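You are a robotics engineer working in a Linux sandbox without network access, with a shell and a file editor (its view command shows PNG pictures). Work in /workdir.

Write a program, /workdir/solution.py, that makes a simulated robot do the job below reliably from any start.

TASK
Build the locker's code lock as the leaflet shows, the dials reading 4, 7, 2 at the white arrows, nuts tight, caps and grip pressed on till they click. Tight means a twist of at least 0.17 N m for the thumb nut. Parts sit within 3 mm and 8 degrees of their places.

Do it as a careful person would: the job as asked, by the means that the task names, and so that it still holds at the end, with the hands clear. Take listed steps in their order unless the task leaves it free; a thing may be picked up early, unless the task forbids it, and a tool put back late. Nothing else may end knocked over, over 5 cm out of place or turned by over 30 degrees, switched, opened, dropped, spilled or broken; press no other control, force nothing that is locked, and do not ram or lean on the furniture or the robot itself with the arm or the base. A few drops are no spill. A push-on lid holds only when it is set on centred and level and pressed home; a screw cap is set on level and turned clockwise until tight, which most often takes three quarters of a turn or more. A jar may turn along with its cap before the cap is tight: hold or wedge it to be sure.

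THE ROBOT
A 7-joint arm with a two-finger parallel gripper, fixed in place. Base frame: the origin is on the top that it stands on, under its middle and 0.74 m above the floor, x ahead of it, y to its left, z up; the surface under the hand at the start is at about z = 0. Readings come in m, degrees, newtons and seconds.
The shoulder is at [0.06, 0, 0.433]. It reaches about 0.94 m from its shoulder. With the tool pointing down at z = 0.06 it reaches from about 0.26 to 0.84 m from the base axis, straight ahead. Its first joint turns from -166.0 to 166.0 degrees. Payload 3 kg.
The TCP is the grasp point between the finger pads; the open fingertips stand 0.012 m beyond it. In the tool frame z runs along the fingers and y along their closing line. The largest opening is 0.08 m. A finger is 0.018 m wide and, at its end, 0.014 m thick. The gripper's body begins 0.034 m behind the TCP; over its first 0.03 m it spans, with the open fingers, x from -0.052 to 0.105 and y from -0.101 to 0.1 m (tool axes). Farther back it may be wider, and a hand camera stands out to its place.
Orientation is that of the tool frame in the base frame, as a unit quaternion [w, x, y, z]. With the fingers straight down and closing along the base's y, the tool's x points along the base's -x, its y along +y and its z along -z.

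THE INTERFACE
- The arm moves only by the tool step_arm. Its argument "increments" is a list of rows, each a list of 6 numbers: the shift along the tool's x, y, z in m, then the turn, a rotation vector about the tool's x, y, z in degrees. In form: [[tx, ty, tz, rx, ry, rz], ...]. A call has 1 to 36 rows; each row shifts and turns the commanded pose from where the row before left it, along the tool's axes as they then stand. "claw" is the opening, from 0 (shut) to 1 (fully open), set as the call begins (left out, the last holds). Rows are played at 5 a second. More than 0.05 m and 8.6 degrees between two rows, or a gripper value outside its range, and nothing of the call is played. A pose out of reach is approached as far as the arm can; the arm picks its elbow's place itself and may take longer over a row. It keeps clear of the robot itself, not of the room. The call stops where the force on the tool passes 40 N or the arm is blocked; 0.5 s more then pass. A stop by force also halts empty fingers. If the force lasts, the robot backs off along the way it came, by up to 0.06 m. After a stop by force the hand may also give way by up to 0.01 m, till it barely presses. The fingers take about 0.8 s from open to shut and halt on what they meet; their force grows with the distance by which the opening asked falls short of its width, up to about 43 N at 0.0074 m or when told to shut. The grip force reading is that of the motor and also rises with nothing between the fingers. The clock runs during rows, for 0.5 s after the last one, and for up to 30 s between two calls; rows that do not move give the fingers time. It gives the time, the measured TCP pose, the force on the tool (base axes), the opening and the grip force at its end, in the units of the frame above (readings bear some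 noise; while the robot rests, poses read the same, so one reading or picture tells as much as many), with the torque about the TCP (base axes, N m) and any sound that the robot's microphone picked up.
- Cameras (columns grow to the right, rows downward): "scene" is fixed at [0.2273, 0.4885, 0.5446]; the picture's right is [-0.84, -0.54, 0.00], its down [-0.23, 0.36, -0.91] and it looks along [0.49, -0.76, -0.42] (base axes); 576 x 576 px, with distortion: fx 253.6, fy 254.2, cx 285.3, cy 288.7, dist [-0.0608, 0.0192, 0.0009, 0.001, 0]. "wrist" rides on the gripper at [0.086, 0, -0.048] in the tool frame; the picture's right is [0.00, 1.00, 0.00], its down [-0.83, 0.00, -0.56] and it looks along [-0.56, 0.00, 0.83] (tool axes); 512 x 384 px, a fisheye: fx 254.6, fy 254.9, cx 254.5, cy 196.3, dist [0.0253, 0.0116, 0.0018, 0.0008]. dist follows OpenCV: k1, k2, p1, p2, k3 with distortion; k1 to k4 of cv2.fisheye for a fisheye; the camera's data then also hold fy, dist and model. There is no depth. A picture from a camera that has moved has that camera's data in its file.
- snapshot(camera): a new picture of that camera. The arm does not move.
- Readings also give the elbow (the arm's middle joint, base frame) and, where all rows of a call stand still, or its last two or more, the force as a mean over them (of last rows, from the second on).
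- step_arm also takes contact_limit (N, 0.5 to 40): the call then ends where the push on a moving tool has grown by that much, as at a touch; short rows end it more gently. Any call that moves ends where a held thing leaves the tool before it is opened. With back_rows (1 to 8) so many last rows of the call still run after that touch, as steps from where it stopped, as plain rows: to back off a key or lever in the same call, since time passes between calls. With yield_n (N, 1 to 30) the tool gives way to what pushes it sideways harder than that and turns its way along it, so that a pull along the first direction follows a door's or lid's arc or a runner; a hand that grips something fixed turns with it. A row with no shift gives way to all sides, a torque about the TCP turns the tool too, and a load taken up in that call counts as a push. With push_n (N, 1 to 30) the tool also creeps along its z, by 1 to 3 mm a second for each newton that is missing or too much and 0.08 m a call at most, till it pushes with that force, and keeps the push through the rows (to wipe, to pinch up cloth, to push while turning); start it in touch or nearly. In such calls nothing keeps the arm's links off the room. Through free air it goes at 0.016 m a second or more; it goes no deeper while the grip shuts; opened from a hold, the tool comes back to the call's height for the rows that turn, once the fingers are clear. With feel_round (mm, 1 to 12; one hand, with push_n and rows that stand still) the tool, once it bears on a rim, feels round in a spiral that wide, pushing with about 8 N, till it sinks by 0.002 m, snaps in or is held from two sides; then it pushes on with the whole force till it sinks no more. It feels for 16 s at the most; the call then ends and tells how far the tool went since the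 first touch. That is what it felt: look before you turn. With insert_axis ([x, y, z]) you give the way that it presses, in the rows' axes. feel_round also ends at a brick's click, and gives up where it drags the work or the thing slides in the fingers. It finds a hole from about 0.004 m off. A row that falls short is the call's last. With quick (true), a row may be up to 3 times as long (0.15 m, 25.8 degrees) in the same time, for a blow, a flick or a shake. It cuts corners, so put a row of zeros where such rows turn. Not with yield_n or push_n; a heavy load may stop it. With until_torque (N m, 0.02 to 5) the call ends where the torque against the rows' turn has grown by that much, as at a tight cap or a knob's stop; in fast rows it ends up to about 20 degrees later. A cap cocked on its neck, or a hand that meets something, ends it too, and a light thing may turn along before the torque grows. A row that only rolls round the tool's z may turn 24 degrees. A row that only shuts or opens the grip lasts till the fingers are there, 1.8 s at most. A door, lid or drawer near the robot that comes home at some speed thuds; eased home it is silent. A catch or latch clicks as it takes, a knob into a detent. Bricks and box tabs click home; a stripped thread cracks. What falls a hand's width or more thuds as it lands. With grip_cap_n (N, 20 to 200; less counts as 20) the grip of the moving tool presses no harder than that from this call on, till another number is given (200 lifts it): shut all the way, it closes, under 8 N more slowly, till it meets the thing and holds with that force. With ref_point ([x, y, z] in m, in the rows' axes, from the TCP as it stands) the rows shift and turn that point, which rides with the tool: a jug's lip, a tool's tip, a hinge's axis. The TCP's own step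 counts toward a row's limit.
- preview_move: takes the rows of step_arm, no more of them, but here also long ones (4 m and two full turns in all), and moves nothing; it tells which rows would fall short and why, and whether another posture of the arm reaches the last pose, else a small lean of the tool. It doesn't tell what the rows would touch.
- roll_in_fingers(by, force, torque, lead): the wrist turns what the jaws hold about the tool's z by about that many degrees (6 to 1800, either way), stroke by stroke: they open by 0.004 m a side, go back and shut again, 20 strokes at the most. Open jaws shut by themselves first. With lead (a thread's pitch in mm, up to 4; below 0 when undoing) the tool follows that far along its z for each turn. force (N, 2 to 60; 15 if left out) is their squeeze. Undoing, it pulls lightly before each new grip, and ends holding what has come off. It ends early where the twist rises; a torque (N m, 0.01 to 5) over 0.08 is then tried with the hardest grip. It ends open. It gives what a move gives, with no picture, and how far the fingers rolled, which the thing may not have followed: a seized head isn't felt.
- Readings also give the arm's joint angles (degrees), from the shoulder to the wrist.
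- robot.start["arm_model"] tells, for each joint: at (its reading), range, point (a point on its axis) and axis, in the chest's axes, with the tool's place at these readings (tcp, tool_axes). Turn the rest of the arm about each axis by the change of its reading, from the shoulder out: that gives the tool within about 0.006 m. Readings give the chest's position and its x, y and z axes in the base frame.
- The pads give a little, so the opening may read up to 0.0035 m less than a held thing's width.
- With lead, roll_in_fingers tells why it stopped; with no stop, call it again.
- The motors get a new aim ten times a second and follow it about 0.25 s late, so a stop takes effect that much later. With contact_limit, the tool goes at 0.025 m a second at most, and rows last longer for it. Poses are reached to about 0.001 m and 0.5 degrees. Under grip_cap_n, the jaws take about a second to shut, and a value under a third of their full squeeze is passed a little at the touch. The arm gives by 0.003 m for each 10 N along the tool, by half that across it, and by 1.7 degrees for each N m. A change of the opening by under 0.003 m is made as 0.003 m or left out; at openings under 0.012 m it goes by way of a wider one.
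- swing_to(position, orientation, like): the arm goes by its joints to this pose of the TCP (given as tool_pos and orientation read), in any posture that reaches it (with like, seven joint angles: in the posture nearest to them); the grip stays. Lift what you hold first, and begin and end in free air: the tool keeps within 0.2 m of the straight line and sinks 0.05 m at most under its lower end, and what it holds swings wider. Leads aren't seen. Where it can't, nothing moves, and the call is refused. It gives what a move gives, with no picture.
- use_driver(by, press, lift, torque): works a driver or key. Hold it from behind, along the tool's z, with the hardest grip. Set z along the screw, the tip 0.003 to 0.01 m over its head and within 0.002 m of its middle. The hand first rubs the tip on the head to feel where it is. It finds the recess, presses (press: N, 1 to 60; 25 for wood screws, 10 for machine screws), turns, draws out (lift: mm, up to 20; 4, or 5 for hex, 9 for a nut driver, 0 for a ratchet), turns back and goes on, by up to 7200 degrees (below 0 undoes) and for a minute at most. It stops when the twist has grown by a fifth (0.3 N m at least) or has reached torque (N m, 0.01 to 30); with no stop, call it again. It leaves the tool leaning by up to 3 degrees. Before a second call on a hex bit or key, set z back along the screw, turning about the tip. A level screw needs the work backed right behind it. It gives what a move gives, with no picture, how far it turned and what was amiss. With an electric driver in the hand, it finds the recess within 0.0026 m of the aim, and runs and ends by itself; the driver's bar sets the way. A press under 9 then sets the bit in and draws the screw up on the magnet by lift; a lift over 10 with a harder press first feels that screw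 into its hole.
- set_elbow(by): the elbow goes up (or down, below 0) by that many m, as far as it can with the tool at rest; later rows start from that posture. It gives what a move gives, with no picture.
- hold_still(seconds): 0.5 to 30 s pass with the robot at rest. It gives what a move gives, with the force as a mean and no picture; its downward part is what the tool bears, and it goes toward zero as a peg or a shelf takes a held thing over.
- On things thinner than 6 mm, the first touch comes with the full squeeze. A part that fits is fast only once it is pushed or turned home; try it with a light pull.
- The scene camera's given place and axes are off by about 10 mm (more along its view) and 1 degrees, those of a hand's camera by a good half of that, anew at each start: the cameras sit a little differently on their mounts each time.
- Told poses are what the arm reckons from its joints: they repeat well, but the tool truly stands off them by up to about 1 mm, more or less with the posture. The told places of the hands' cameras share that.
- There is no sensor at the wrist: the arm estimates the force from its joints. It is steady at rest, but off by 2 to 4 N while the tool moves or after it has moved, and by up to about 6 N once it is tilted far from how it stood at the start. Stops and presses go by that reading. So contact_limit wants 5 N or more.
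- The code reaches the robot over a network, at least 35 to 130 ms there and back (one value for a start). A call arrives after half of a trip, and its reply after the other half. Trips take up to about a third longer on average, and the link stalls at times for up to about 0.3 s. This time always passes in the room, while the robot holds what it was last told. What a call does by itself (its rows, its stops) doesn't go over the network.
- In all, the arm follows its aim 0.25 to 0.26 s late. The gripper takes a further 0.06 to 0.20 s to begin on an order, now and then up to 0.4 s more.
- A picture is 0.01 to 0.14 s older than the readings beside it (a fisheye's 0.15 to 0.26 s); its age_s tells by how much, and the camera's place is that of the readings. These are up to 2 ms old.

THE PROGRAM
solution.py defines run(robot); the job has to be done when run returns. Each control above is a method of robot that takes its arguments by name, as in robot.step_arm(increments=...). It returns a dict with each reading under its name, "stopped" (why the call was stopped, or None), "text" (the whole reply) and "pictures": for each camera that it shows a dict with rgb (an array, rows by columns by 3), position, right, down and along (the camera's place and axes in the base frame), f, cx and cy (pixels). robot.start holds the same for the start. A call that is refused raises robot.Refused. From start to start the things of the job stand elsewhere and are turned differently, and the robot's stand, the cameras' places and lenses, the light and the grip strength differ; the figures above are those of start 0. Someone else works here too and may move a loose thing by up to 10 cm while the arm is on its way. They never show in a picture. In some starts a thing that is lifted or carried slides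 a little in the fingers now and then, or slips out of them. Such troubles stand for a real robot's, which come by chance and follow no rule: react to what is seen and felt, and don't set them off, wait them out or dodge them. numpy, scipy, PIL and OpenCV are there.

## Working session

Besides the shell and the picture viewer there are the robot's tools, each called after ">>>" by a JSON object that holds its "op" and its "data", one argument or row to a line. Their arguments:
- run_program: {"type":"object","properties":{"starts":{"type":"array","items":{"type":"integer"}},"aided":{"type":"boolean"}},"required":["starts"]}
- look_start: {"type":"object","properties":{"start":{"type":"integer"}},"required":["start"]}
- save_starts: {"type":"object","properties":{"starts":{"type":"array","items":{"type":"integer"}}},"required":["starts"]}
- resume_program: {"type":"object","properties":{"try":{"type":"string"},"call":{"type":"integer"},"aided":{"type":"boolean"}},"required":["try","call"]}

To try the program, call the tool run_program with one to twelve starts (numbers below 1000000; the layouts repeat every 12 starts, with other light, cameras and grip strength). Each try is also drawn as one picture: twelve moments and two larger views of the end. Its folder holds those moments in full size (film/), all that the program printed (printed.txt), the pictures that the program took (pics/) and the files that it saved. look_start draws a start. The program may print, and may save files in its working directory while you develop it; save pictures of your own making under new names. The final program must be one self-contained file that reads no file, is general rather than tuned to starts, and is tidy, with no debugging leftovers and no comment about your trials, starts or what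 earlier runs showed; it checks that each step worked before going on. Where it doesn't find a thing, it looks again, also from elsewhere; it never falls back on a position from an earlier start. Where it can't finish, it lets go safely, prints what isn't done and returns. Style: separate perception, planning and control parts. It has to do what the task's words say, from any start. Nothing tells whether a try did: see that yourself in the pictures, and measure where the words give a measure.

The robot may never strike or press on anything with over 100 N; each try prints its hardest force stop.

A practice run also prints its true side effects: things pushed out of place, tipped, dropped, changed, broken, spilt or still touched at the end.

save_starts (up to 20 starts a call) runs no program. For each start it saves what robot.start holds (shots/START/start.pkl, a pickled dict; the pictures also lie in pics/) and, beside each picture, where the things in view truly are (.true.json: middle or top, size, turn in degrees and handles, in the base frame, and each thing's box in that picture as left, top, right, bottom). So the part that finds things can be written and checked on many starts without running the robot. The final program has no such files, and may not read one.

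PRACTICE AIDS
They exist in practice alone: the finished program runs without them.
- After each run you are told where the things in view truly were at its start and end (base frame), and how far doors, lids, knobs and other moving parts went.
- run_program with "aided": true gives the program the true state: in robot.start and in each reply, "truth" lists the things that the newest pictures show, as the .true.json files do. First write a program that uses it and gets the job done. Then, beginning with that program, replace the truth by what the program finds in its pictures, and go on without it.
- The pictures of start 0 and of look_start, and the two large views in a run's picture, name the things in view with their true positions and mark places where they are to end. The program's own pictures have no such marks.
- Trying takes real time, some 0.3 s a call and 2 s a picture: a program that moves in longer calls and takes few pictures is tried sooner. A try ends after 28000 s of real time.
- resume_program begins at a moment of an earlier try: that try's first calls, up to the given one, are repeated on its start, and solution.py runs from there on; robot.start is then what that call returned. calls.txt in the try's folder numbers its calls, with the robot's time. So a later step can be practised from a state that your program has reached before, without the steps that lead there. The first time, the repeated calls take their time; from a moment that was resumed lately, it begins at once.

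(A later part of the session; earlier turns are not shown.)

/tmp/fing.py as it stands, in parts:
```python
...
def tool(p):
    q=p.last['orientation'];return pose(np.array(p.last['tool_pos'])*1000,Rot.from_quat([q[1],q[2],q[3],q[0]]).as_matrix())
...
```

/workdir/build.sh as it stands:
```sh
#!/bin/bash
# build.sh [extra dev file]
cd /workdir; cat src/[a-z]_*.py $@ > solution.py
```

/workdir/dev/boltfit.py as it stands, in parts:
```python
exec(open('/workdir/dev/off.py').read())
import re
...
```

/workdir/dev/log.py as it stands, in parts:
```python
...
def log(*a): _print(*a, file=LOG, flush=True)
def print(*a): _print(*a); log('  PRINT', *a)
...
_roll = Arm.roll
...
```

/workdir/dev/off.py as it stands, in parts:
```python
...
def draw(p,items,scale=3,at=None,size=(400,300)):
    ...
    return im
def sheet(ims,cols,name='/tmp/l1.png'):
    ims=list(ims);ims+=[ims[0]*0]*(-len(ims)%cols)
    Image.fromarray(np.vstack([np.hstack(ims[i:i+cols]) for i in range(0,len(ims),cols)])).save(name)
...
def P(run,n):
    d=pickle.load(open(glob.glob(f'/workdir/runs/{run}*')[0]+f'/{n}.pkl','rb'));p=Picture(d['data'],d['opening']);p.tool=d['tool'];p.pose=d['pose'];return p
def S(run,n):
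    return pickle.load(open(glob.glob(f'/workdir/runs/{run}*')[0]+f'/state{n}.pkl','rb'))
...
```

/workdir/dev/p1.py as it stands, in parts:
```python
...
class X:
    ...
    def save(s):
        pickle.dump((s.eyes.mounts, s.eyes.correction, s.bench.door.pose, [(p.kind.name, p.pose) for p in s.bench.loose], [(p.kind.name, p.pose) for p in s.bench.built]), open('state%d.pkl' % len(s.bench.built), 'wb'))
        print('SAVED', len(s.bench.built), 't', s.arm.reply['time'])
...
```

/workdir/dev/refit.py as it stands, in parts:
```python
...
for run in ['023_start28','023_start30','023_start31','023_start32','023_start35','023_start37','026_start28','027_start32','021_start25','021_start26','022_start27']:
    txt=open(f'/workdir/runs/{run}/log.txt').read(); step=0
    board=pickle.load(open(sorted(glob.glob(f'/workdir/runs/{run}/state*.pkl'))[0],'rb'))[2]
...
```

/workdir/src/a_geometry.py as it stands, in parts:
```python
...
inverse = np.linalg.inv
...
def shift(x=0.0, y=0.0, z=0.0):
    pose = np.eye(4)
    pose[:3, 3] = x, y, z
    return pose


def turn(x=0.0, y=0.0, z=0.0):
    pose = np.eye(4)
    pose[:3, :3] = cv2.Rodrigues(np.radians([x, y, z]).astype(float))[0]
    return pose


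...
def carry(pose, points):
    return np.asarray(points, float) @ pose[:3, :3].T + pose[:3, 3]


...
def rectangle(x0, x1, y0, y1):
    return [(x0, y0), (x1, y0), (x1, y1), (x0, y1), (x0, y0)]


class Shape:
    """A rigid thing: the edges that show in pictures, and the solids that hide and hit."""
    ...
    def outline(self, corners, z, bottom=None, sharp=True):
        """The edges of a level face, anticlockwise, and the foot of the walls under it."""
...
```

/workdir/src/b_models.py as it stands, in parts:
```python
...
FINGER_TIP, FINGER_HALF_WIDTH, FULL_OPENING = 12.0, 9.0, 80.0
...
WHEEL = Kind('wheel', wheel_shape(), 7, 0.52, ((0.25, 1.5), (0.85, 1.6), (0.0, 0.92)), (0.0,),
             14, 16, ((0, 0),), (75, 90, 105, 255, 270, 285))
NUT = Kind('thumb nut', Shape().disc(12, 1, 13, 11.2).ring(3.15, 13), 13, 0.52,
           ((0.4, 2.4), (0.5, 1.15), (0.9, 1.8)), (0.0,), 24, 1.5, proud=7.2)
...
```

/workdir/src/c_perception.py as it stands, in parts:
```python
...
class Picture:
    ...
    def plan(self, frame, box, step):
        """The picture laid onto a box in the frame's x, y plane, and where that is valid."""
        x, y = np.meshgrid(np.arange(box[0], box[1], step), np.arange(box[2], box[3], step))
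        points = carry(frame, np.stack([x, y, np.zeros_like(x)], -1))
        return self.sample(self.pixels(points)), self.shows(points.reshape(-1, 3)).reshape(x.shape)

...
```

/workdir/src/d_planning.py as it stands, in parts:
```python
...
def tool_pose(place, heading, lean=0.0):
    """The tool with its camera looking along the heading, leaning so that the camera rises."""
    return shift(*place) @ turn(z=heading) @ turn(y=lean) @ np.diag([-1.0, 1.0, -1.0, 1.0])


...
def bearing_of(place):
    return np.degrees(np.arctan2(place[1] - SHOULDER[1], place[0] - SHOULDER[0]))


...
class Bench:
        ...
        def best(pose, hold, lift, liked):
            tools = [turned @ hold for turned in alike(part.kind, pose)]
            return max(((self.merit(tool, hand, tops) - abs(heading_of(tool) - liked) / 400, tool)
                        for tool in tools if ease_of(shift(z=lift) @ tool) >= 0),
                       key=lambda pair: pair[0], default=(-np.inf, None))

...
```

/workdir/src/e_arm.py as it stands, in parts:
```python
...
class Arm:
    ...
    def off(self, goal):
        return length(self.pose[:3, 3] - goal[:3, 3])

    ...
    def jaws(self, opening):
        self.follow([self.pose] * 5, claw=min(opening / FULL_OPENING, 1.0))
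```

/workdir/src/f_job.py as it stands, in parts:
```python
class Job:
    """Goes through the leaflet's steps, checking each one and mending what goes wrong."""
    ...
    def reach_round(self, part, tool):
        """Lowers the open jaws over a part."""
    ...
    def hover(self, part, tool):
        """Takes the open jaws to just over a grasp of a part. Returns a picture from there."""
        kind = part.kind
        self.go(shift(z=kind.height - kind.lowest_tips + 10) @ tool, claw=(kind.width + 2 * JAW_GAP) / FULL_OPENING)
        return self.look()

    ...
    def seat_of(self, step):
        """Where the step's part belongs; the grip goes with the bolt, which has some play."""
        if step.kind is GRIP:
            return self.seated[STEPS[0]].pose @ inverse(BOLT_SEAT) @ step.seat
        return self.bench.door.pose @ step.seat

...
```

```bash
cd /workdir && for s in 44 45 40; do awk '/STEP 0 /{n++} /STEP 1/{exit} n>=1' runs/028_start$s/log.txt | cut -c1-120 | grep -v pic; done; awk '/STEP 5 /{n++} n==1' runs/028_start43/log.txt | cut -c1-120; python3 - <<'E'
exec(open('/workdir/dev/off.py').read())
import re
run='028_start43'; txt=open('runs/028_start43/log.txt').read(); n=re.findall(r'pic (\d+) inspect',txt[txt.index('STEP 5'):])[0]
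st=S(run,5); print([(k,carry(inverse(st[2]),T[:3,3]).round(0)) for k,T in st[4]+st[6]])
p=P(run,'p'+n); bat=[T for k,T in st[6] if k=='b'][0]
q=P('028_start44','p32'); held=q.tool@shift(-.2,0,27.4)@turn(x=180)
Image.fromarray(np.hstack([draw(p,[(Shape().outline(rectangle(-60,60,-46,22),6),bat)],1.5),draw(q,[(WHEEL.shape,held)],4,(q.tool@shift(z=12))[:3,3],(480,576))])).save('/tmp/l1.png')
E
```

```text
STEP 0 the bolt call~35 t 69.4
    fit fit_standing 0.1 -0.2 -0.4 0.0 -0.0 0.1 q 0.67
    fit fit_standing 0.1 -0.1 -0.4 0.0 -0.0 0.1 q 0.67
    fit fit_standing 0.2 -0.3 5.4 0.0 -0.0 0.2 q 0.69
    sink 6.0 err -0.1 -0.0 0.2 F -0.2 2.6 -0.5 
    held 18.3 -8.7 34.4 change 0.2 -0.0 0.0 0.0 0.2 0.3 q 0.63
    see_door 0.2 -0.1 0.0 -0.0 0.0 -0.0 q 0.86
    sink 6.0 err -0.4 0.1 8.2 F -0.2 2.6 0.4 stop
    sink 12.0 err -0.4 0.2 8.0 F -0.3 1.6 1.3 stop
    sink 6.0 err 0.4 -0.4 7.8 F -2.0 2.1 0.5 stop
    sink 6.0 err 0.1 1.0 8.1 F 0.8 2.6 -3.9 stop
    sink 6.0 err -0.1 -1.2 7.9 F -0.2 3.3 -0.5 stop
    sink 6.0 err 0.1 0.3 7.9 F -0.6 1.9 -2.4 stop
    sink 6.0 err -0.1 0.4 7.6 F -0.1 3.2 -0.9 stop
    sink 6.0 err -0.0 0.2 7.9 F -0.6 1.7 1.5 stop
    !! t132 stopped in row 12: it sank and bears again, or is held from two sides; the commanded pose is now the measure
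    push 12.0 {'feel_round': 4} -0.2 -1.3 -7.5 F 0.4 3.5 1.0
    see_door -0.1 -0.0 0.1 -0.0 0.0 -0.0 q 0.88
    fit see_seated 0.6 1.0 -0.2 0.0 -0.0 2.3 q 0.65
STEP 0 the bolt call~34 t 67.9
    fit fit_standing 0.1 0.2 0.3 0.0 -0.0 0.1 q 0.74
    fit fit_standing 0.1 0.2 0.3 0.0 -0.0 0.0 q 0.74
    fit fit_standing 2.1 -0.6 -4.3 -0.0 0.0 -0.1 q 0.40
    sink 6.0 err -0.4 0.2 0.6 F -0.7 1.8 0.6 
    held 2.4 -26.0 28.0 change -0.2 0.1 -0.2 -0.1 -0.2 -0.2 q 0.76
    see_door 0.2 -0.1 0.1 -0.0 -0.0 0.0 q 0.86
    sink 6.0 err 0.1 0.5 2.2 F 0.6 1.6 -1.8 stop
    see_door 0.4 -0.4 -0.4 -0.1 0.0 -0.0 q 0.90
    fit see_seated 0.3 0.5 -0.4 -0.0 -0.0 -0.1 q 0.70
STEP 0 the bolt call~39 t 87.3
    fit fit_standing 0.0 0.0 0.0 0.0 -0.0 -0.2 q 0.73
    fit fit_standing 0.0 0.0 0.0 0.0 -0.0 -0.2 q 0.73
    fit fit_standing 0.1 -0.0 5.8 0.0 -0.0 -0.2 q 0.73
    sink 6.0 err 0.2 0.1 0.3 F 0.8 -0.9 1.6 
    held 4.9 -23.9 30.7 change -0.2 0.0 -0.2 -0.0 -0.2 0.3 q 0.61
    see_door 0.3 0.1 0.1 -0.0 -0.1 0.0 q 0.86
    sink 6.0 err 0.6 0.5 2.6 F 0.2 0.0 -0.4 stop
    see_door -0.1 -0.0 -0.1 -0.0 0.0 -0.0 q 0.93
    fit see_seated -0.1 0.8 -0.4 -0.0 -0.0 0.4 q 0.74
STEP 5 the left nut call~182 t 368.9
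  pic 41 survey c184 J 16 20 2 128 -1 32 -159
  pic 42 survey c188 J 10 59 0 59 -0 62 -68
  pic 43 survey c192 J 39 -11 0 173 0 19 -159
    gone [] new ['thumb nut(-314 70 0)']
  pic 44 inspect c196 J 85 26 -19 157 -24 8 -27
  SETBACK the thumb nut lies where it cannot be taken
  PRINT the left nut: the thumb nut lies where it cannot be taken
[('dial', array([330.,  59.,  -0.])), ('thumb nut', array([-335.,   40.,    0.])), ('grip', array([-270.,  -30.,   -0.])), ('dial', array([190.,  60.,  -0.])), ('dial', array([260.,  60.,   0.])), ('cap', array([250., -16.,   0.])), ('cap', array([310., -16.,   0.])), ('cap', array([190., -16.,  -0.])), ('c', array([260., 153.,   0.])), ('b', array([-315.,  122.,    0.])), ('b', array([-315.,  122.,    0.]))]
```

View /tmp/l1.png

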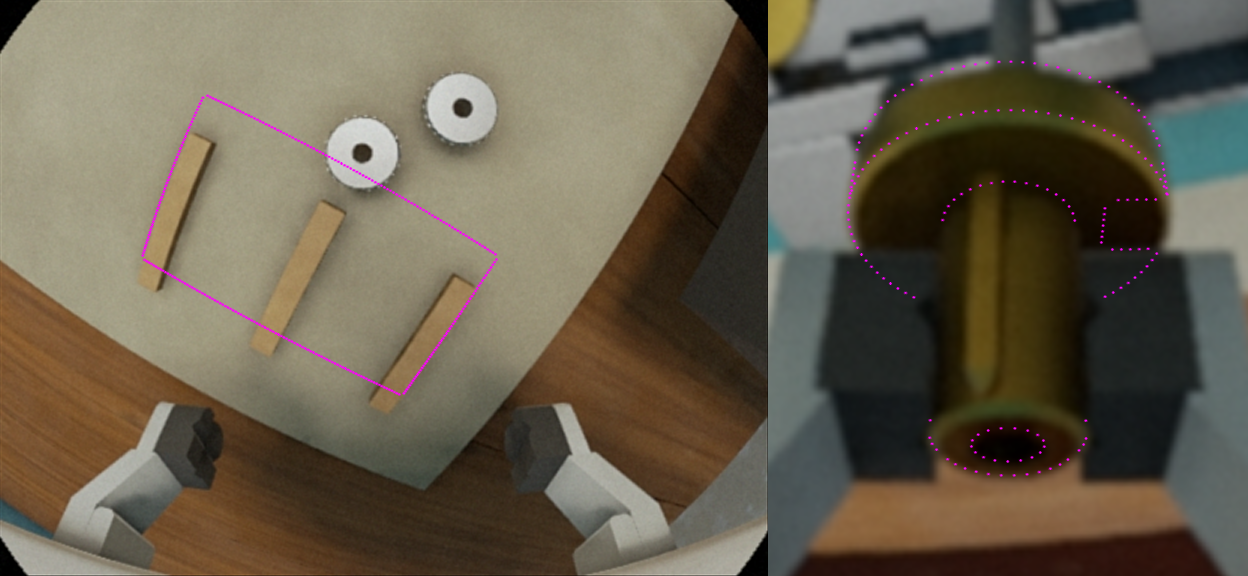

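```bash
cd /workdir && cat > dev/x10.py <<'E'

def screw_on(self, step):
    arm, nut, half = self.arm, self.seated[step], 100
    place = carry(self.seat_of(step), (0, 0, NUT.tips + FINGER_TIP + 1.5))
    tool = tool_pose(place, bearing_of(place) + 45)
    self.hover(nut, shift(z=NUT.proud) @ tool)
    self.reach_round(nut, shift(z=2) @ tool)
    def series(tag, angles):
        out = []
        for a, b in zip(angles, angles[1:]):
            _roll(arm, tool, a, b, 13); out.append((arm.opening, arm.reply['torque'][2]))
        print(tag, 'op', ' '.join('%.2f' % o for o, t in out)); print('    T', ' '.join('%.2f' % t for o, t in out))
    _roll(arm, tool, 0, -100, 20)
    for stroke in range(14):
        arm.jaws(0); o = arm.opening
        if stroke in (2, 13): series('fine %d %.2f' % (stroke, o), list(range(-100, -25, 4))); _roll(arm, tool, -28, 100, 13)
        else: series('%d %.2f' % (stroke, o), [-100, -50, 0, 50, 100])
        if stroke == 13: series('back', list(range(100, 40, -4))); series('fwd', list(range(44, 140, 8)))
        arm.jaws(34); _roll(arm, tool, 100, -100, 20)
    raise SystemExit
Job.screw_on = screw_on
E
./build.sh dev/log.py dev/x10.py; echo /workdir/runs/026_start32/state5.pkl > dev/resume.txt
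python3 - <<'E'
exec(open('/workdir/dev/off.py').read())
import re
ims=[]
run='028_start43'; st=S(run,5); board=st[2]
p=P(run,'p44'); im,_=p.plan(board@shift(-315,120,6),(-100,100,-60,60),0.4); ims.append(im)
run='028_start40'; board=S(run,5)[2]; txt=open(f'runs/{run}/log.txt').read(); best=None
for n in re.findall(r'pic (\d+) inspect',txt[txt.index('STEP 7'):]):
    p=P(run,'p'+n); im,v=p.plan(board@shift(260,155,8),(-100,100,-60,60),0.4)
    if best is None or v.mean()>best[0]: best=v.mean(),im
ims.append(best[1])
for im in ims:
    for x in range(0,500,25): im[:5+5*(x%125==0),x]=(255,0,0)
    for y in range(0,300,25): im[y,:5+5*(y==150)]=(255,0,0)
sheet([np.uint8(np.clip(i,0,255)) for i in ims],2)
E
```

```text
(no output)
```

>>> {"op": "resume_program", "data": {
  "try": "026_start32",
  "call": 201
}}

```text
start 32: the program ran to its end; ended at 1800 s after 812 calls; force stops 8, the hardest at 46 N; side effects: none; picture: runs/029_start32/film.png
truly, at the start (base frame, m): small locker door middle [0.559, 0.154, 0.042], turned -177.0 degrees; lock bolt middle [0.88, 0.051, 0.035], turned -177.0 degrees; lock cover middle [0.308, -0.016, 0.024], turned -177.0 degrees; notched wheel middle [0.746, 0.204, 0.029], turned -127.0 degrees; number dial middle [0.372, 0.082, 0.018], turned -157.0 degrees; notched wheel middle [0.75, 0.134, 0.029], turned 148.0 degrees; number dial middle [0.303, 0.078, 0.018], turned 103.0 degrees; notched wheel middle [0.754, 0.065, 0.029], turned -77.0 degrees; number dial middle [0.233, 0.074, 0.018], turned -47.0 degrees; dial cap middle [0.368, 0.157, 0.019], turned -177.0 degrees; dial cap middle [0.308, 0.154, 0.019], turned -177.0 degrees; dial cap middle [0.248, 0.15, 0.019], turned -177.0 degrees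; thumb nut middle [0.83, 0.129, 0.019], turned -177.0 degrees; thumb nut middle [0.895, 0.133, 0.019], turned -177.0 degrees; bolt grip middle [0.826, 0.199, 0.021], turned -177.0 degrees; cream work board middle [0.56, 0.124, 0.01], turned -177.0 degrees
truly, at the end (base frame, m): small locker door middle [0.578, 0.144, 0.042], turned 177.0 degrees; lock bolt middle [0.579, 0.179, 0.046], turned 175.0 degrees; lock cover middle [0.578, 0.151, 0.046], turned 177.0 degrees; notched wheel middle [0.578, 0.142, 0.046], turned 178.0 degrees; number dial middle [0.373, 0.084, 0.018], turned -157.0 degrees; notched wheel middle [0.629, 0.139, 0.046], turned -173.0 degrees; number dial middle [0.303, 0.079, 0.018], turned 103.0 degrees; notched wheel middle [0.529, 0.144, 0.046], turned 180.0 degrees; number dial middle [0.233, 0.075, 0.018], turned -47.0 degrees; dial cap middle [0.369, 0.158, 0.019], turned -177.0 degrees; dial cap middle [0.309, 0.155, 0.019], turned -177.0 degrees; dial cap middle [0.249, 0.151, 0.019], turned -177.0 degrees; thumb nut middle [0.675, 0.147, 0.056], turned 81.0 degrees; thumb nut middle [0.896, 0.134, 0.019], turned -177.0 degrees; bolt grip middle [0.827, 0.2, 0.021], turned -177.0 degrees; cream work board middle [0.561, 0.125, 0.01], turned -177.0 degrees
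20
    T 0.27 0.11 0.21 -0.03
fine 13 22.20 op 22.30 22.80 23.00 23.20 23.20 22.90 22.70 22.40 22.20 22.30 22.70 22.90 23.20 23.20 22.90 22.70 22.30 22.20
    T 0.46 0.49 0.32 0.35 0.33 0.09 -0.02 0.08 0.33 0.43 0.28 0.28 0.23 0.19 0.21 -0.06 0.01 0.25
back op 23.00 22.90 22.60 22.30 22.20 22.30 22.60 22.90 23.20 23.20 23.00 22.80 22.40 22.30
    T -0.19 0.05 -0.01 0.13 -0.13 -0.30 -0.23 0.08 -0.10 -0.11 0.00 0.09 0.21 -0.21
fwd op 22.70 23.20 22.90 22.30 22.30 23.00 23.20 22.70 22.20 22.70 23.20
    T 0.34 0.34 0.01 0.04 0.34 0.25 0.09 0.04 0.38 0.34 0.31
the left nut: the robot refused a move: row 1 steps farther than a row can; nothing moved
0 22.20 op 23.00 22.70 22.60 23.20
    T 0.40 0.01 0.20 0.25
1 22.20 op 23.00 22.70 22.60 23.20
    T 0.29 -0.16 0.46 0.09
fine 2 22.20 op 22.30 22.70 22.90 23.20 23.20 23.00 22.80 22.40 22.20 22.30 22.60 22.90 23.00 23.20 22.90 22.70 22.40 22.20
    T 0.34 0.33 0.33 0.28 0.06 -0.04 0.09 -0.16 0.29 0.36 0.28 0.26 0.29 0.03 0.05 -0.10 -0.11 0.15
3 22.30 op 23.00 22.80 22.40 23.20
    T 0.10 0.11 0.22 0.07
4 22.20 op 22.90 22.80 22.30 23.20
    T 0.33 0.04 0.58 0.22
5 22.20 op 22.90 22.80 22.30 23.20
    T 0.21 -0.08 0.38 0.27
6 22.30 op 22.90 22.80 22.30 23.00
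    T 0.44 0.09 0.30 0.25
7 22.30 op 22.90 22.80 22.30 23.20
    T 0.10 -0.04 0.38 0.14
8 22.40 op 22.90 22.80 22.30 23.00
    T 0.33 0.06 0.29 0.16
9 22.40 op 22.90 22.80 22.30 23.00
    T 0.31 0.07 0.43 0.14
10 22.40 op 22.80 22.80 22.30 23.20
    T 0.38 -0.04 0.30 0.36
11 22.40 op 22.90 22.90 22.30 23.00
    T 0.24 0.01 0.25 0.02
12 22.30 op 22.90 22.90 22.30 23.20
    T 0.43 0.00 0.18 0.27
fine 13 22.30 op 22.20 22.40 22.80 23.00 23.20 23.20 22.90 22.70 22.30 22.20 22.40 22.80 23.00 23.00 23.00 22.90 22.60 22.30
    T 0.33 0.52 0.21 0.21 0.16 0.20 -0.06 -0.07 -0.03 0.15 0.39 0.41 0.20 0.02 0.20 0.15 -0.10 -0.11
back op 22.80 22.40 22.20 22.10 22.20 22.40 22.70 22.80 22.60 22.10 21.80 21.40 0.00 0.00
    T -0.02 0.08 -0.30 -0.17 -0.41 -0.23 -0.48 -0.40 -0.09 -0.13 -0.18 -0.16 -0.09 0.03
fwd op 0.00 0.00 0.00 0.00 0.00 0.00 0.00 0.00 0.00 0.00 0.00
    T 0.11 -0.01 0.15 -0.01 0.15 0.07 0.07 0.21 -0.04 -0.01 0.19
the left nut: the robot refused a move: row 1 steps farther than a row can; nothing moved
the left nut: the fingers met something beside the thumb nut
the left nut: the fingers met something beside the thumb nut
Not done: the left nut, the right nut, the left dial, the middle dial, the right dial, the left cap, the middle cap, the right cap, the grip
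```

View /tmp/l1.png

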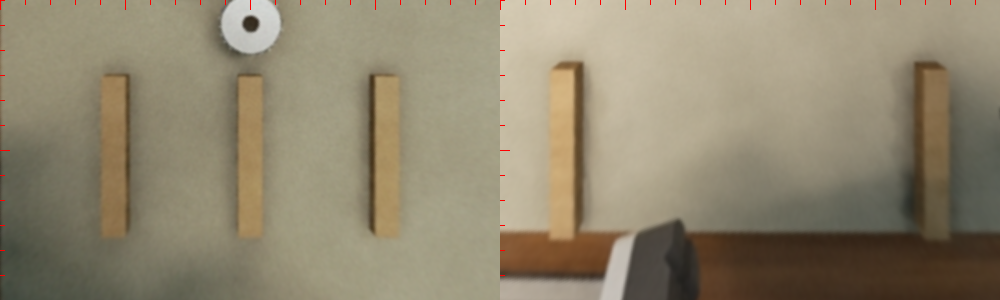

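```bash
cd /workdir && ls && wc -l src/*.py && ls dev runs | head -120
```

```text
build.sh
dev
pics
runs
shots
solution.py
src
src_ctx4
start0
  225 src/a_geometry.py
  175 src/b_models.py
  487 src/c_perception.py
  311 src/d_planning.py
  105 src/e_arm.py
  468 src/f_job.py
 1771 total
dev:
base.py
boltfit.py
cal18.pkl
cam.py
e1.py
ed.py
fit.py
log.py
off.py
p1.py
plan.py
refit.py
resume.txt
show.py
sum.py
surv.py
x1.py
x10.py
x2.py
x3.py
x4.py
x5.py
x6.py
x7.py
x8.py
x9.py

runs:
002_start1
003_start5
004_start5
005_start5
006_start5
007_start5
008_start5
009_start8
010_start10
011_start10
012_start10
013_start10
014_start10
015_start10
016_start10
017_start10
018_start12
018_start13
018_start14
018_start15
018_start16
018_start17
018_start18
018_start19
018_start20
018_start21
018_start22
018_start23
019_start22
020_start24
021_start25
021_start26
021_start27
022_start27
023_start28
023_start30
023_start31
023_start32
023_start35
023_start37
024_start28
025_start30
026_start28
026_start32
027_start32
028_start40
028_start43
028_start44
028_start45
029_start32
```

```bash
cd /workdir && cat src/a_geometry.py src/b_models.py
```

```text
"""Builds the locker's code lock as its leaflet shows.

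Lengths are in mm and angles in degrees; a pose is a 4 x 4 matrix. The door's frame has its
origin under the door's middle, on the work board, x along the row of dials and -y towards
the bolt's tongue. A part's frame has its origin in the middle of its underside.
"""
import contextlib
import functools
import itertools

import cv2
import numpy as np
from scipy.spatial.transform import Rotation

CODE = (4, 7, 2)


class Setback(Exception):
    """Something did not go as planned."""


class DoorMoved(Setback):
    """The door is not where it was last seen."""


# ============================================================================ geometry

inverse = np.linalg.inv
length = np.linalg.norm


def shift(x=0.0, y=0.0, z=0.0):
    pose = np.eye(4)
    pose[:3, 3] = x, y, z
    return pose


def turn(x=0.0, y=0.0, z=0.0):
    pose = np.eye(4)
    pose[:3, :3] = cv2.Rodrigues(np.radians([x, y, z]).astype(float))[0]
    return pose


def twist(values):
    """The pose for a shift followed by a rotation vector."""
    return shift(*values[:3]) @ turn(*values[3:])


def untwist(pose):
    return np.r_[pose[:3, 3], Rotation.from_matrix(pose[:3, :3]).as_rotvec(degrees=True)]


def carry(pose, points):
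    return np.asarray(points, float) @ pose[:3, :3].T + pose[:3, 3]


def wrap(angle, period=360.0):
    return (angle + period / 2) % period - period / 2


def yaw_of(pose):
    return np.degrees(np.arctan2(pose[1, 0], pose[0, 0]))


def tilt_of(pose):
    return np.degrees(np.arccos(np.clip(pose[2, 2], -1, 1)))


def levelled(pose):
    return shift(*pose[:3, 3]) @ turn(z=yaw_of(pose))


def at_height(pose, height):
    return shift(z=height - pose[2, 3]) @ pose


def circle(radius, z=0.0, count=24, start=0.0, end=360.0):
    angles = np.radians(start + (end - start) * (np.arange(count) + 0.5) / count)
    return np.c_[radius * np.cos(angles), radius * np.sin(angles), np.full(count, z)]


def grid(x0, x1, y0, y1, step, z=0.0):
    return np.array([(x, y, z) for x in np.arange(x0, x1 + 1e-6, step) for y in np.arange(y0, y1 + 1e-6, step)])


def rectangle(x0, x1, y0, y1):
    return [(x0, y0), (x1, y0), (x1, y1), (x0, y1), (x0, y0)]


class Shape:
    """A rigid thing: the edges that show in pictures, and the solids that hide and hit."""

    def __init__(self, spacing=1.2):
        self.spacing = spacing
        self.points = np.zeros((0, 3))
        self.tangents = np.zeros((0, 3))
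        self.faces = np.zeros((0, 2, 3))
        self.sharp = np.zeros(0, bool)
        self.blocks = []
        self.barrels = []

    def _add(self, points, tangents, one_face, other_face, sharp):
        faces = np.stack([np.broadcast_to(face, points.shape) for face in (one_face, other_face)], 1)
        self.points = np.vstack([self.points, points])
        self.tangents = np.vstack([self.tangents, np.broadcast_to(tangents, points.shape)])
        self.faces = np.vstack([self.faces, faces])
        self.sharp = np.r_[self.sharp, [sharp] * len(points)]

    def _between(self, start, end):
        start, end = np.array(start, float), np.array(end, float)
        span = length(end - start)
        count = max(1, round(span / self.spacing))
        margin = min(0.8 / span, 0.3)
        along = margin + (1 - 2 * margin) * (np.arange(count)[:, None] + 0.5) / count
        return start + (end - start) * along, (end - start) / span

    def line(self, corners, face):
        """Edges in a face whose outward normal is given."""
        for start, end in zip(corners[:-1], corners[1:]):
            self._add(*self._between(start, end), face, face, True)
        return self

    def outline(self, corners, z, bottom=None, sharp=True):
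        """The edges of a level face, anticlockwise, and the foot of the walls under it."""
        for start, end in zip(corners[:-1], corners[1:]):
            points, tangent = self._between((*start, z), (*end, z))
            wall = (tangent[1], -tangent[0], 0)
            self._add(points, tangent, wall, (0, 0, 1), sharp)
            if bottom is not None:
                self._add(points + (0, 0, bottom - z), tangent, wall, (0, 0, -1), False)
        return self

    def ring(self, radius, z, at=(0, 0), slopes=((0, 1), (0, 1)), sharp=True, arc=(0, 360)):
        """A circular edge; slopes are the normals (outward, upward) of its two faces."""
        count = max(12, round(np.radians(arc[1] - arc[0]) * radius / self.spacing))
        outward = circle(1, 0, count, *arc)
        faces = [outward * out + (0, 0, up) for out, up in slopes]
        self._add(outward * radius + (*at, z), np.cross((0, 0, 1), outward), *faces, sharp)
        return self

    def barrel(self, radius, bottom, top, chamfer=0.0, at=(0, 0), arc=(0, 360)):
        """An upright cylinder with a chamfered top."""
        self.barrels.append((*at, radius, bottom, top - chamfer))
        self.ring(radius, bottom, at, ((1, 0), (0, -1)), False, arc)
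        if chamfer:
            self.ring(radius, top - chamfer, at, ((1, 0), (1, 1)), False, arc)
            return self.ring(radius - chamfer, top, at, ((1, 1), (0, 1)), False, arc)
        return self.ring(radius, top, at, ((1, 0), (0, 1)), True, arc)

    def disc(self, radius, bottom, top, face_radius):
        """An upright cylinder whose upper face stands out clearly from its side."""
        self.barrels.append((0, 0, radius, bottom, top - 0.5))
        return self.ring(radius, bottom, slopes=((1, 0), (0, -1)), sharp=False).ring(face_radius, top)

    def block(self, x0, x1, y0, y1, z0, z1):
        self.blocks.append((np.array([x0, y0, z0], float), np.array([x1, y1, z1], float)))
        return self

    def edges(self, eye):
        """Points and directions of the edges that show from the eye."""
        facing = np.einsum('nfk,nk->nf', self.faces, eye - self.points) > 0
        shown = np.where(self.sharp, facing.any(1), facing[:, 0] != facing[:, 1])
        points, tangents = [self.points[shown]], [self.tangents[shown]]
        for x, y, radius, bottom, top in self.barrels:
            distance = np.hypot(eye[0] - x, eye[1] - y)
            if distance < 2 * radius:
                continue
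            for side in (-1, 1):
                angle = np.arctan2(eye[1] - y, eye[0] - x) + side * np.arccos(radius / distance)
                foot = x + radius * np.cos(angle), y + radius * np.sin(angle)
                line, tangent = self._between((*foot, bottom), (*foot, top))
                points.append(line)
                tangents.append(np.broadcast_to(tangent, line.shape))
        points, tangents = np.vstack(points), np.vstack(tangents)
        seen = ~self.hides(eye, points, -0.3)
        return points[seen], tangents[seen]

    def hides(self, eye, points, grow):
        """Which points lie behind the solids, grown by a margin, as seen from the eye."""
        rays = eye - points
        rays = np.where(np.abs(rays) < 1e-9, 1e-9, rays)
        hidden = np.zeros(len(points), bool)
        for low, high in self.blocks:
            one, other = (low - grow - points) / rays, (high + grow - points) / rays
            enter, leave = np.minimum(one, other).max(1), np.maximum(one, other).min(1)
            hidden |= np.maximum(enter, 0) < np.minimum(leave, 1)
        for x, y, radius, bottom, top in self.barrels:
            offsets = points[:, :2] - (x, y)
            a = (rays[:, :2] ** 2).sum(1)
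            b = (offsets * rays[:, :2]).sum(1)
            root = np.sqrt(np.maximum(b * b - a * ((offsets ** 2).sum(1) - (radius + grow) ** 2), 0))
            one, other = (bottom - grow - points[:, 2]) / rays[:, 2], (top + grow - points[:, 2]) / rays[:, 2]
            enter = np.maximum((-b - root) / a, np.minimum(one, other))
            leave = np.minimum((-b + root) / a, np.maximum(one, other))
            hidden |= np.maximum(enter, 0) < np.minimum(leave, 1)
        return hidden

    def distance(self, points):
        """How far each point lies outside the solids (below zero: inside)."""
        nearest = np.full(len(points), np.inf)
        beyond = [np.maximum(low - points, points - high) for low, high in self.blocks]
        for x, y, radius, bottom, top in self.barrels:
            beyond.append(np.c_[np.hypot(points[:, 0] - x, points[:, 1] - y) - radius,
                                np.maximum(bottom - points[:, 2], points[:, 2] - top)])
        for gaps in beyond:
            nearest = np.minimum(nearest, length(np.maximum(gaps, 0), axis=1) + np.minimum(gaps.max(1), 0))
        return nearest

    def tops(self, spacing):
        """Points along the upper edges of the solids, and more thinly over their upper faces."""
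        def steps(low, high, step):
            return np.linspace(low, high, 1 + int(np.ceil((high - low) / step)))

        points = [circle(radius * share, top, max(8, int(6 * radius * share / spacing))) + (x, y, 0)
                  for x, y, radius, _, top in self.barrels for share in (1.0, 0.5)]
        for (x0, y0, _), (x1, y1, top) in self.blocks:
            for xs, ys in ((steps(x0, x1, spacing), (y0, y1)), ((x0, x1), steps(y0, y1, spacing)),
                           (steps(x0, x1, 3 * spacing), steps(y0, y1, 3 * spacing))):
                points.append(list(itertools.product(xs, ys, [top])))
        return np.vstack(points)

    def corners(self):
        return np.array([corner for low, high in self.blocks for corner in itertools.product(*zip(low, high))])


# ============================================================================ the things

CASE_FLOOR, CASE_TOP, COVER_TOP, STUD_TOP, HUB_TOP, PIN_TOP = 17.0, 29.5, 37.5, 49.0, 50.0, 60.0
PINS = [(-50.0, 2.0), (0.0, 2.0), (50.0, 2.0)]
STUDS = [(-96.0, -7.0), (96.0, -7.0)]
POST = (25.0, 8.7)
POST_TOP, POST_SHOULDER = 33.0, 22.5
BOARD, BOARD_TOP = (-420.0, 420.0, -135.0, 195.0), 12.0
FINGER_TIP, FINGER_HALF_WIDTH, FULL_OPENING = 12.0, 9.0, 80.0


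def door_shape():
    shape = Shape(3.0).block(-129, 129, -74, 74, 0, 13.5)
    shape.outline(rectangle(-129.8, 129.8, -74.7, 74.7), 12.6, bottom=0, sharp=False)
    shape.outline(rectangle(-45, 45, 41, 59), 14.3)
    shape.outline([(-13, -37), (-13, -34), (-84, -34), (-84, 20), (84, 20), (84, -34), (13, -34),
                   (13, -37), (108, -37), (108, 23), (-108, 23), (-108, -37), (-13, -37)], CASE_TOP)
    shape.line([(x, y, CASE_FLOOR) for x, y in rectangle(-84, 84, -34, 20)[1:]], (0, 0, 1))
    shape.block(-108, 108, -37, 23, 13.5, CASE_FLOOR)
    for wall in ((-108, -13, -37, -34), (13, 108, -37, -34), (-108, 108, 20, 23),
                 (-108, -84, -37, 23), (84, 108, -37, 23)):
        shape.block(*wall, CASE_FLOOR, CASE_TOP)
    for pin in PINS:
        shape.barrel(3, CASE_FLOOR, PIN_TOP, 1, pin)
    for stud in STUDS:
        shape.barrel(3, CASE_TOP, STUD_TOP, 1, stud)
    return shape


def bolt_shape():
    shape = Shape(1.6).block(-66, 66, 3.7, 13.7, 0, 9).block(-12, 12, -24, 3.7, 0, 9)
    shape.outline([(-12, 3.7), (-12, -24), (12, -24), (12, 3.7), (66, 3.7), (66, 13.7), (-66, 13.7),
                   (-66, 3.7), (-12, 3.7)], 9, bottom=0)
    for x, _ in PINS:
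        shape.block(x - 3, x + 3, 13.7, 23.6, 0, 7)
        shape.outline([(x + 3, 14.5), (x + 3, 23.6), (x - 3, 23.6), (x - 3, 14.5)], 7)
    return shape.barrel(5, 9, POST_SHOULDER, 0, POST).barrel(3.5, POST_SHOULDER, POST_TOP, 1, POST)


def wheel_shape():
    shape = Shape().barrel(17, 0, 7, arc=(-75, 255)).barrel(7, 7, 33, 0.8).ring(3.25, 33)
    shape.outline([(-4.1, -16.5), (-4.1, -10), (4.1, -10), (4.1, -16.5)], 7)
    return shape.block(-1.2, 1.2, -9.1, 9.1, 7, 31)


def cover_shape():
    shape = Shape(2.2).block(-108, 108, -29, 29, 0, 8)
    shape.outline(rectangle(-108, 108, -29, 29), 8, bottom=0).outline(rectangle(19, 31, -26, -11), 8)
    for x, _ in PINS:
        shape.ring(10, 8, (x, 10))
        shape.outline([(x - 4.8, -23.2), (x + 4.8, -23.2), (x, -11.8), (x - 4.8, -23.2)], 8)
    for x, _ in STUDS:
        shape.ring(3.4, 8, (x, 1))
    return shape


def dial_shape():
    shape = Shape().disc(21, 0.4, 11.8, 20.8)
    for digit in range(10):
        slot = carry(turn(z=36 * digit), [(x, y, 11.8) for x, y in ((-1.6, -7.3), (-1.6, -9.9), (1.6, -9.9), (1.6, -7.3))])
        shape.line(slot, (0, 0, 1))
    return shape


def finger_shape(opening):
    """The fingers in the tool's frame, with the edges of the pads that face the camera."""
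    shape = Shape()
    for side in (-1, 1):
        inner, back, outer = (side * (opening / 2 + depth) for depth in (0.0, 9.3, 14.3))
        shape.line([(9, inner, 9.4), (9, outer, 9.4), (9, outer, -6)], (1, 0, 0))
        shape.line([(9, back, 8), (9, back, -6)], (1, 0, 0))
        for near, far, top, bottom in ((0, 14, -8.5, 9.1), (9, 20, -16, -8), (12, 26, -36, -16)):
            shape.block(-9, 8.8, *sorted((side * (opening / 2 + near), side * (opening / 2 + far))), top, bottom)
    return shape


def hand_shape(opening):
    """The room that the hand takes up, in the tool's frame."""
    shape = Shape()
    for side in (-1, 1):
        for near, far, top, bottom in ((0, 14.5, -6, FINGER_TIP), (3, 21, -14, -6), (8, 29, -34, -14)):
            shape.block(-FINGER_HALF_WIDTH, FINGER_HALF_WIDTH,
                        *sorted((side * (opening / 2 + near), side * (opening / 2 + far))), top, bottom)
    shape.block(-20, 20, -95, 95, -42, -34).block(-24, 24, -101, 101, -60, -42).block(-32, 32, -103, 103, -100, -60)
    shape.block(-53, -30, -20, 20, -88, -45).block(72, 112, -15, 15, -85, -38).block(30, 80, -8, 8, -112, -65)
    return shape.barrel(55, -260, -100)


class Kind:
    """One kind of thing.

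    It is found by its level face at the height face, lying at one of the heights rests, when
    the share least of its edges shows and its lightness, redness and blueness lie within tints.
    The jaws close across width, on one of the places grasp_at, with their tips at the height
    tips and the hand at one of the headings and leans. A part without headings is round.
    """

    def __init__(self, name, shape, face, least=0.5, tints=(), rests=(0.0,),
                 width=0.0, tips=0.0, grasp_at=((0, 0),), headings=(), leans=(0,), proud=0.0):
        self.name, self.shape, self.face, self.least, self.tints, self.rests = name, shape, face, least, tints, rests
        self.width, self.tips, self.grasp_at, self.headings, self.leans = width, tips, grasp_at, headings, leans
        self.proud, self.round = proud, not headings
        self.lowest_tips = min(tips, 2.5) if self.round else tips
        self.tops = shape.tops(4.0)
        self.foot = self.tops * (1, 1, 0)
        self.height = self.tops[:, 2].max()
        self.radius = length(self.tops[:, :2], axis=1).max()
        self.long = self.radius > 50
        cells = grid(-self.radius, self.radius, -self.radius, self.radius, 6.0 if self.long else 2.0, face)
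        self.swatch = cells[shape.distance(cells - (0, 0, face - 4)) < -2]


DOOR = Kind('door', door_shape(), 13.5)
COVER = Kind('cover', cover_shape(), 8, 0.7, ((0, 1.1), (0.7, 1.15), (0.85, 1.5)), (8.0, 0.0),
             58, 0.8, ((0, 0), (-20, 0), (20, 0)), (0, 180), (0, 8, 16))
BOLT = Kind('bolt', bolt_shape(), 9, 0.58, ((0.3, 2.4), (0.5, 1.15), (0.9, 1.8)), (6.0, 0.0),
            10, 13.7, (POST,), range(0, 360, 15), (0, 8, 16))
DIAL = Kind('dial', dial_shape(), 11.8, 0.55, ((0.7, 2.0), (0.86, 1.06), (1.0, 1.3)), (0.0,),
            42, 1.5, ((0, 0),), range(0, 360, 6))
WHEEL = Kind('wheel', wheel_shape(), 7, 0.52, ((0.25, 1.5), (0.85, 1.6), (0.0, 0.92)), (0.0,),
             14, 16, ((0, 0),), (75, 90, 105, 255, 270, 285))
NUT = Kind('thumb nut', Shape().disc(12, 1, 13, 11.2).ring(3.15, 13), 13, 0.52,
           ((0.4, 2.4), (0.5, 1.15), (0.9, 1.8)), (0.0,), 24, 1.5, proud=7.2)
CAP = Kind('cap', Shape().barrel(10.05, 1.2, 12.8, 1.3), 12.8, 0.7, ((0, 0.85), (0.88, 1.12), (0.98, 1.3)), (0.0,), 20, 2.0, proud=2.0)
GRIP = Kind('grip', Shape().barrel(7.8, 1.2, 17.0, 1.3), 17.0, 0.66, ((0.3, 1.3), (1.15, 9.0), (0.92, 1.4)), (0.0,), 16, 9.7, proud=2.0)
KINDS = (COVER, BOLT, WHEEL, DIAL, NUT, CAP, GRIP)
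BATTENS = {BOLT: Kind('battens', Shape().block(-60, 60, -46, 22, 0, 6), 6),
           COVER: Kind('battens', Shape().block(-80, 80, -37, 37, 0, 8), 8)}


class Part:
    """A thing of a kind and its pose in the base frame."""

    def __init__(self, kind, pose):
        self.kind, self.pose = kind, pose

    @property
    def place(self):
        return self.pose[:3, 3]

    def overlaps(self, other):
        """Whether the two things take up the same ground."""
        for one, two in ((self, other), (other, self)):
            points = carry(inverse(one.pose) @ two.pose, two.kind.swatch) * (1, 1, 0) + (0, 0, 3)
            if (one.kind.shape.distance(points) < -1).mean() > 0.1:
                return True
        return False


class Step:
    """A step of the leaflet: a part of a kind goes to its seat on the door, entering at a height."""

    def __init__(self, name, kind, seat, entry):
        self.name, self.kind, self.seat = name, kind, seat
        self.rise = entry - seat[2, 3]

    def fulfilled(self, error):
        """Whether a part that is shifted and turned from its seat by so much sits in its place."""
        return length(error[:2]) < 2.8 and error[2] < (1.5 if self.kind is not GRIP else 2.5) and abs(error[5]) < 6


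BOLT_SEAT = shift(0, -35, CASE_FLOOR)
SIDES = ('left', 'middle', 'right')
STEPS = [
    Step('the bolt', BOLT, BOLT_SEAT, CASE_TOP),
    *(Step(f'the {side} wheel', WHEEL, shift(*pin, CASE_FLOOR), PIN_TOP) for side, pin in zip(SIDES, PINS)),
    Step('the cover', COVER, shift(0, -8, CASE_TOP), HUB_TOP),
    *(Step(f'the {side} nut', NUT, shift(*stud, COVER_TOP), STUD_TOP) for side, stud in zip(SIDES[::2], STUDS)),
    *(Step(f'the {side} dial', DIAL, shift(*pin, COVER_TOP) @ turn(z=-36 * digit), HUB_TOP)
      for side, pin, digit in zip(SIDES, PINS, CODE)),
    *(Step(f'the {side} cap', CAP, shift(*pin, HUB_TOP + 0.5), PIN_TOP) for side, pin in zip(SIDES, PINS)),
    Step('the grip', GRIP, BOLT_SEAT @ shift(*POST, POST_SHOULDER + 0.5), CASE_FLOOR + POST_TOP),
]
```

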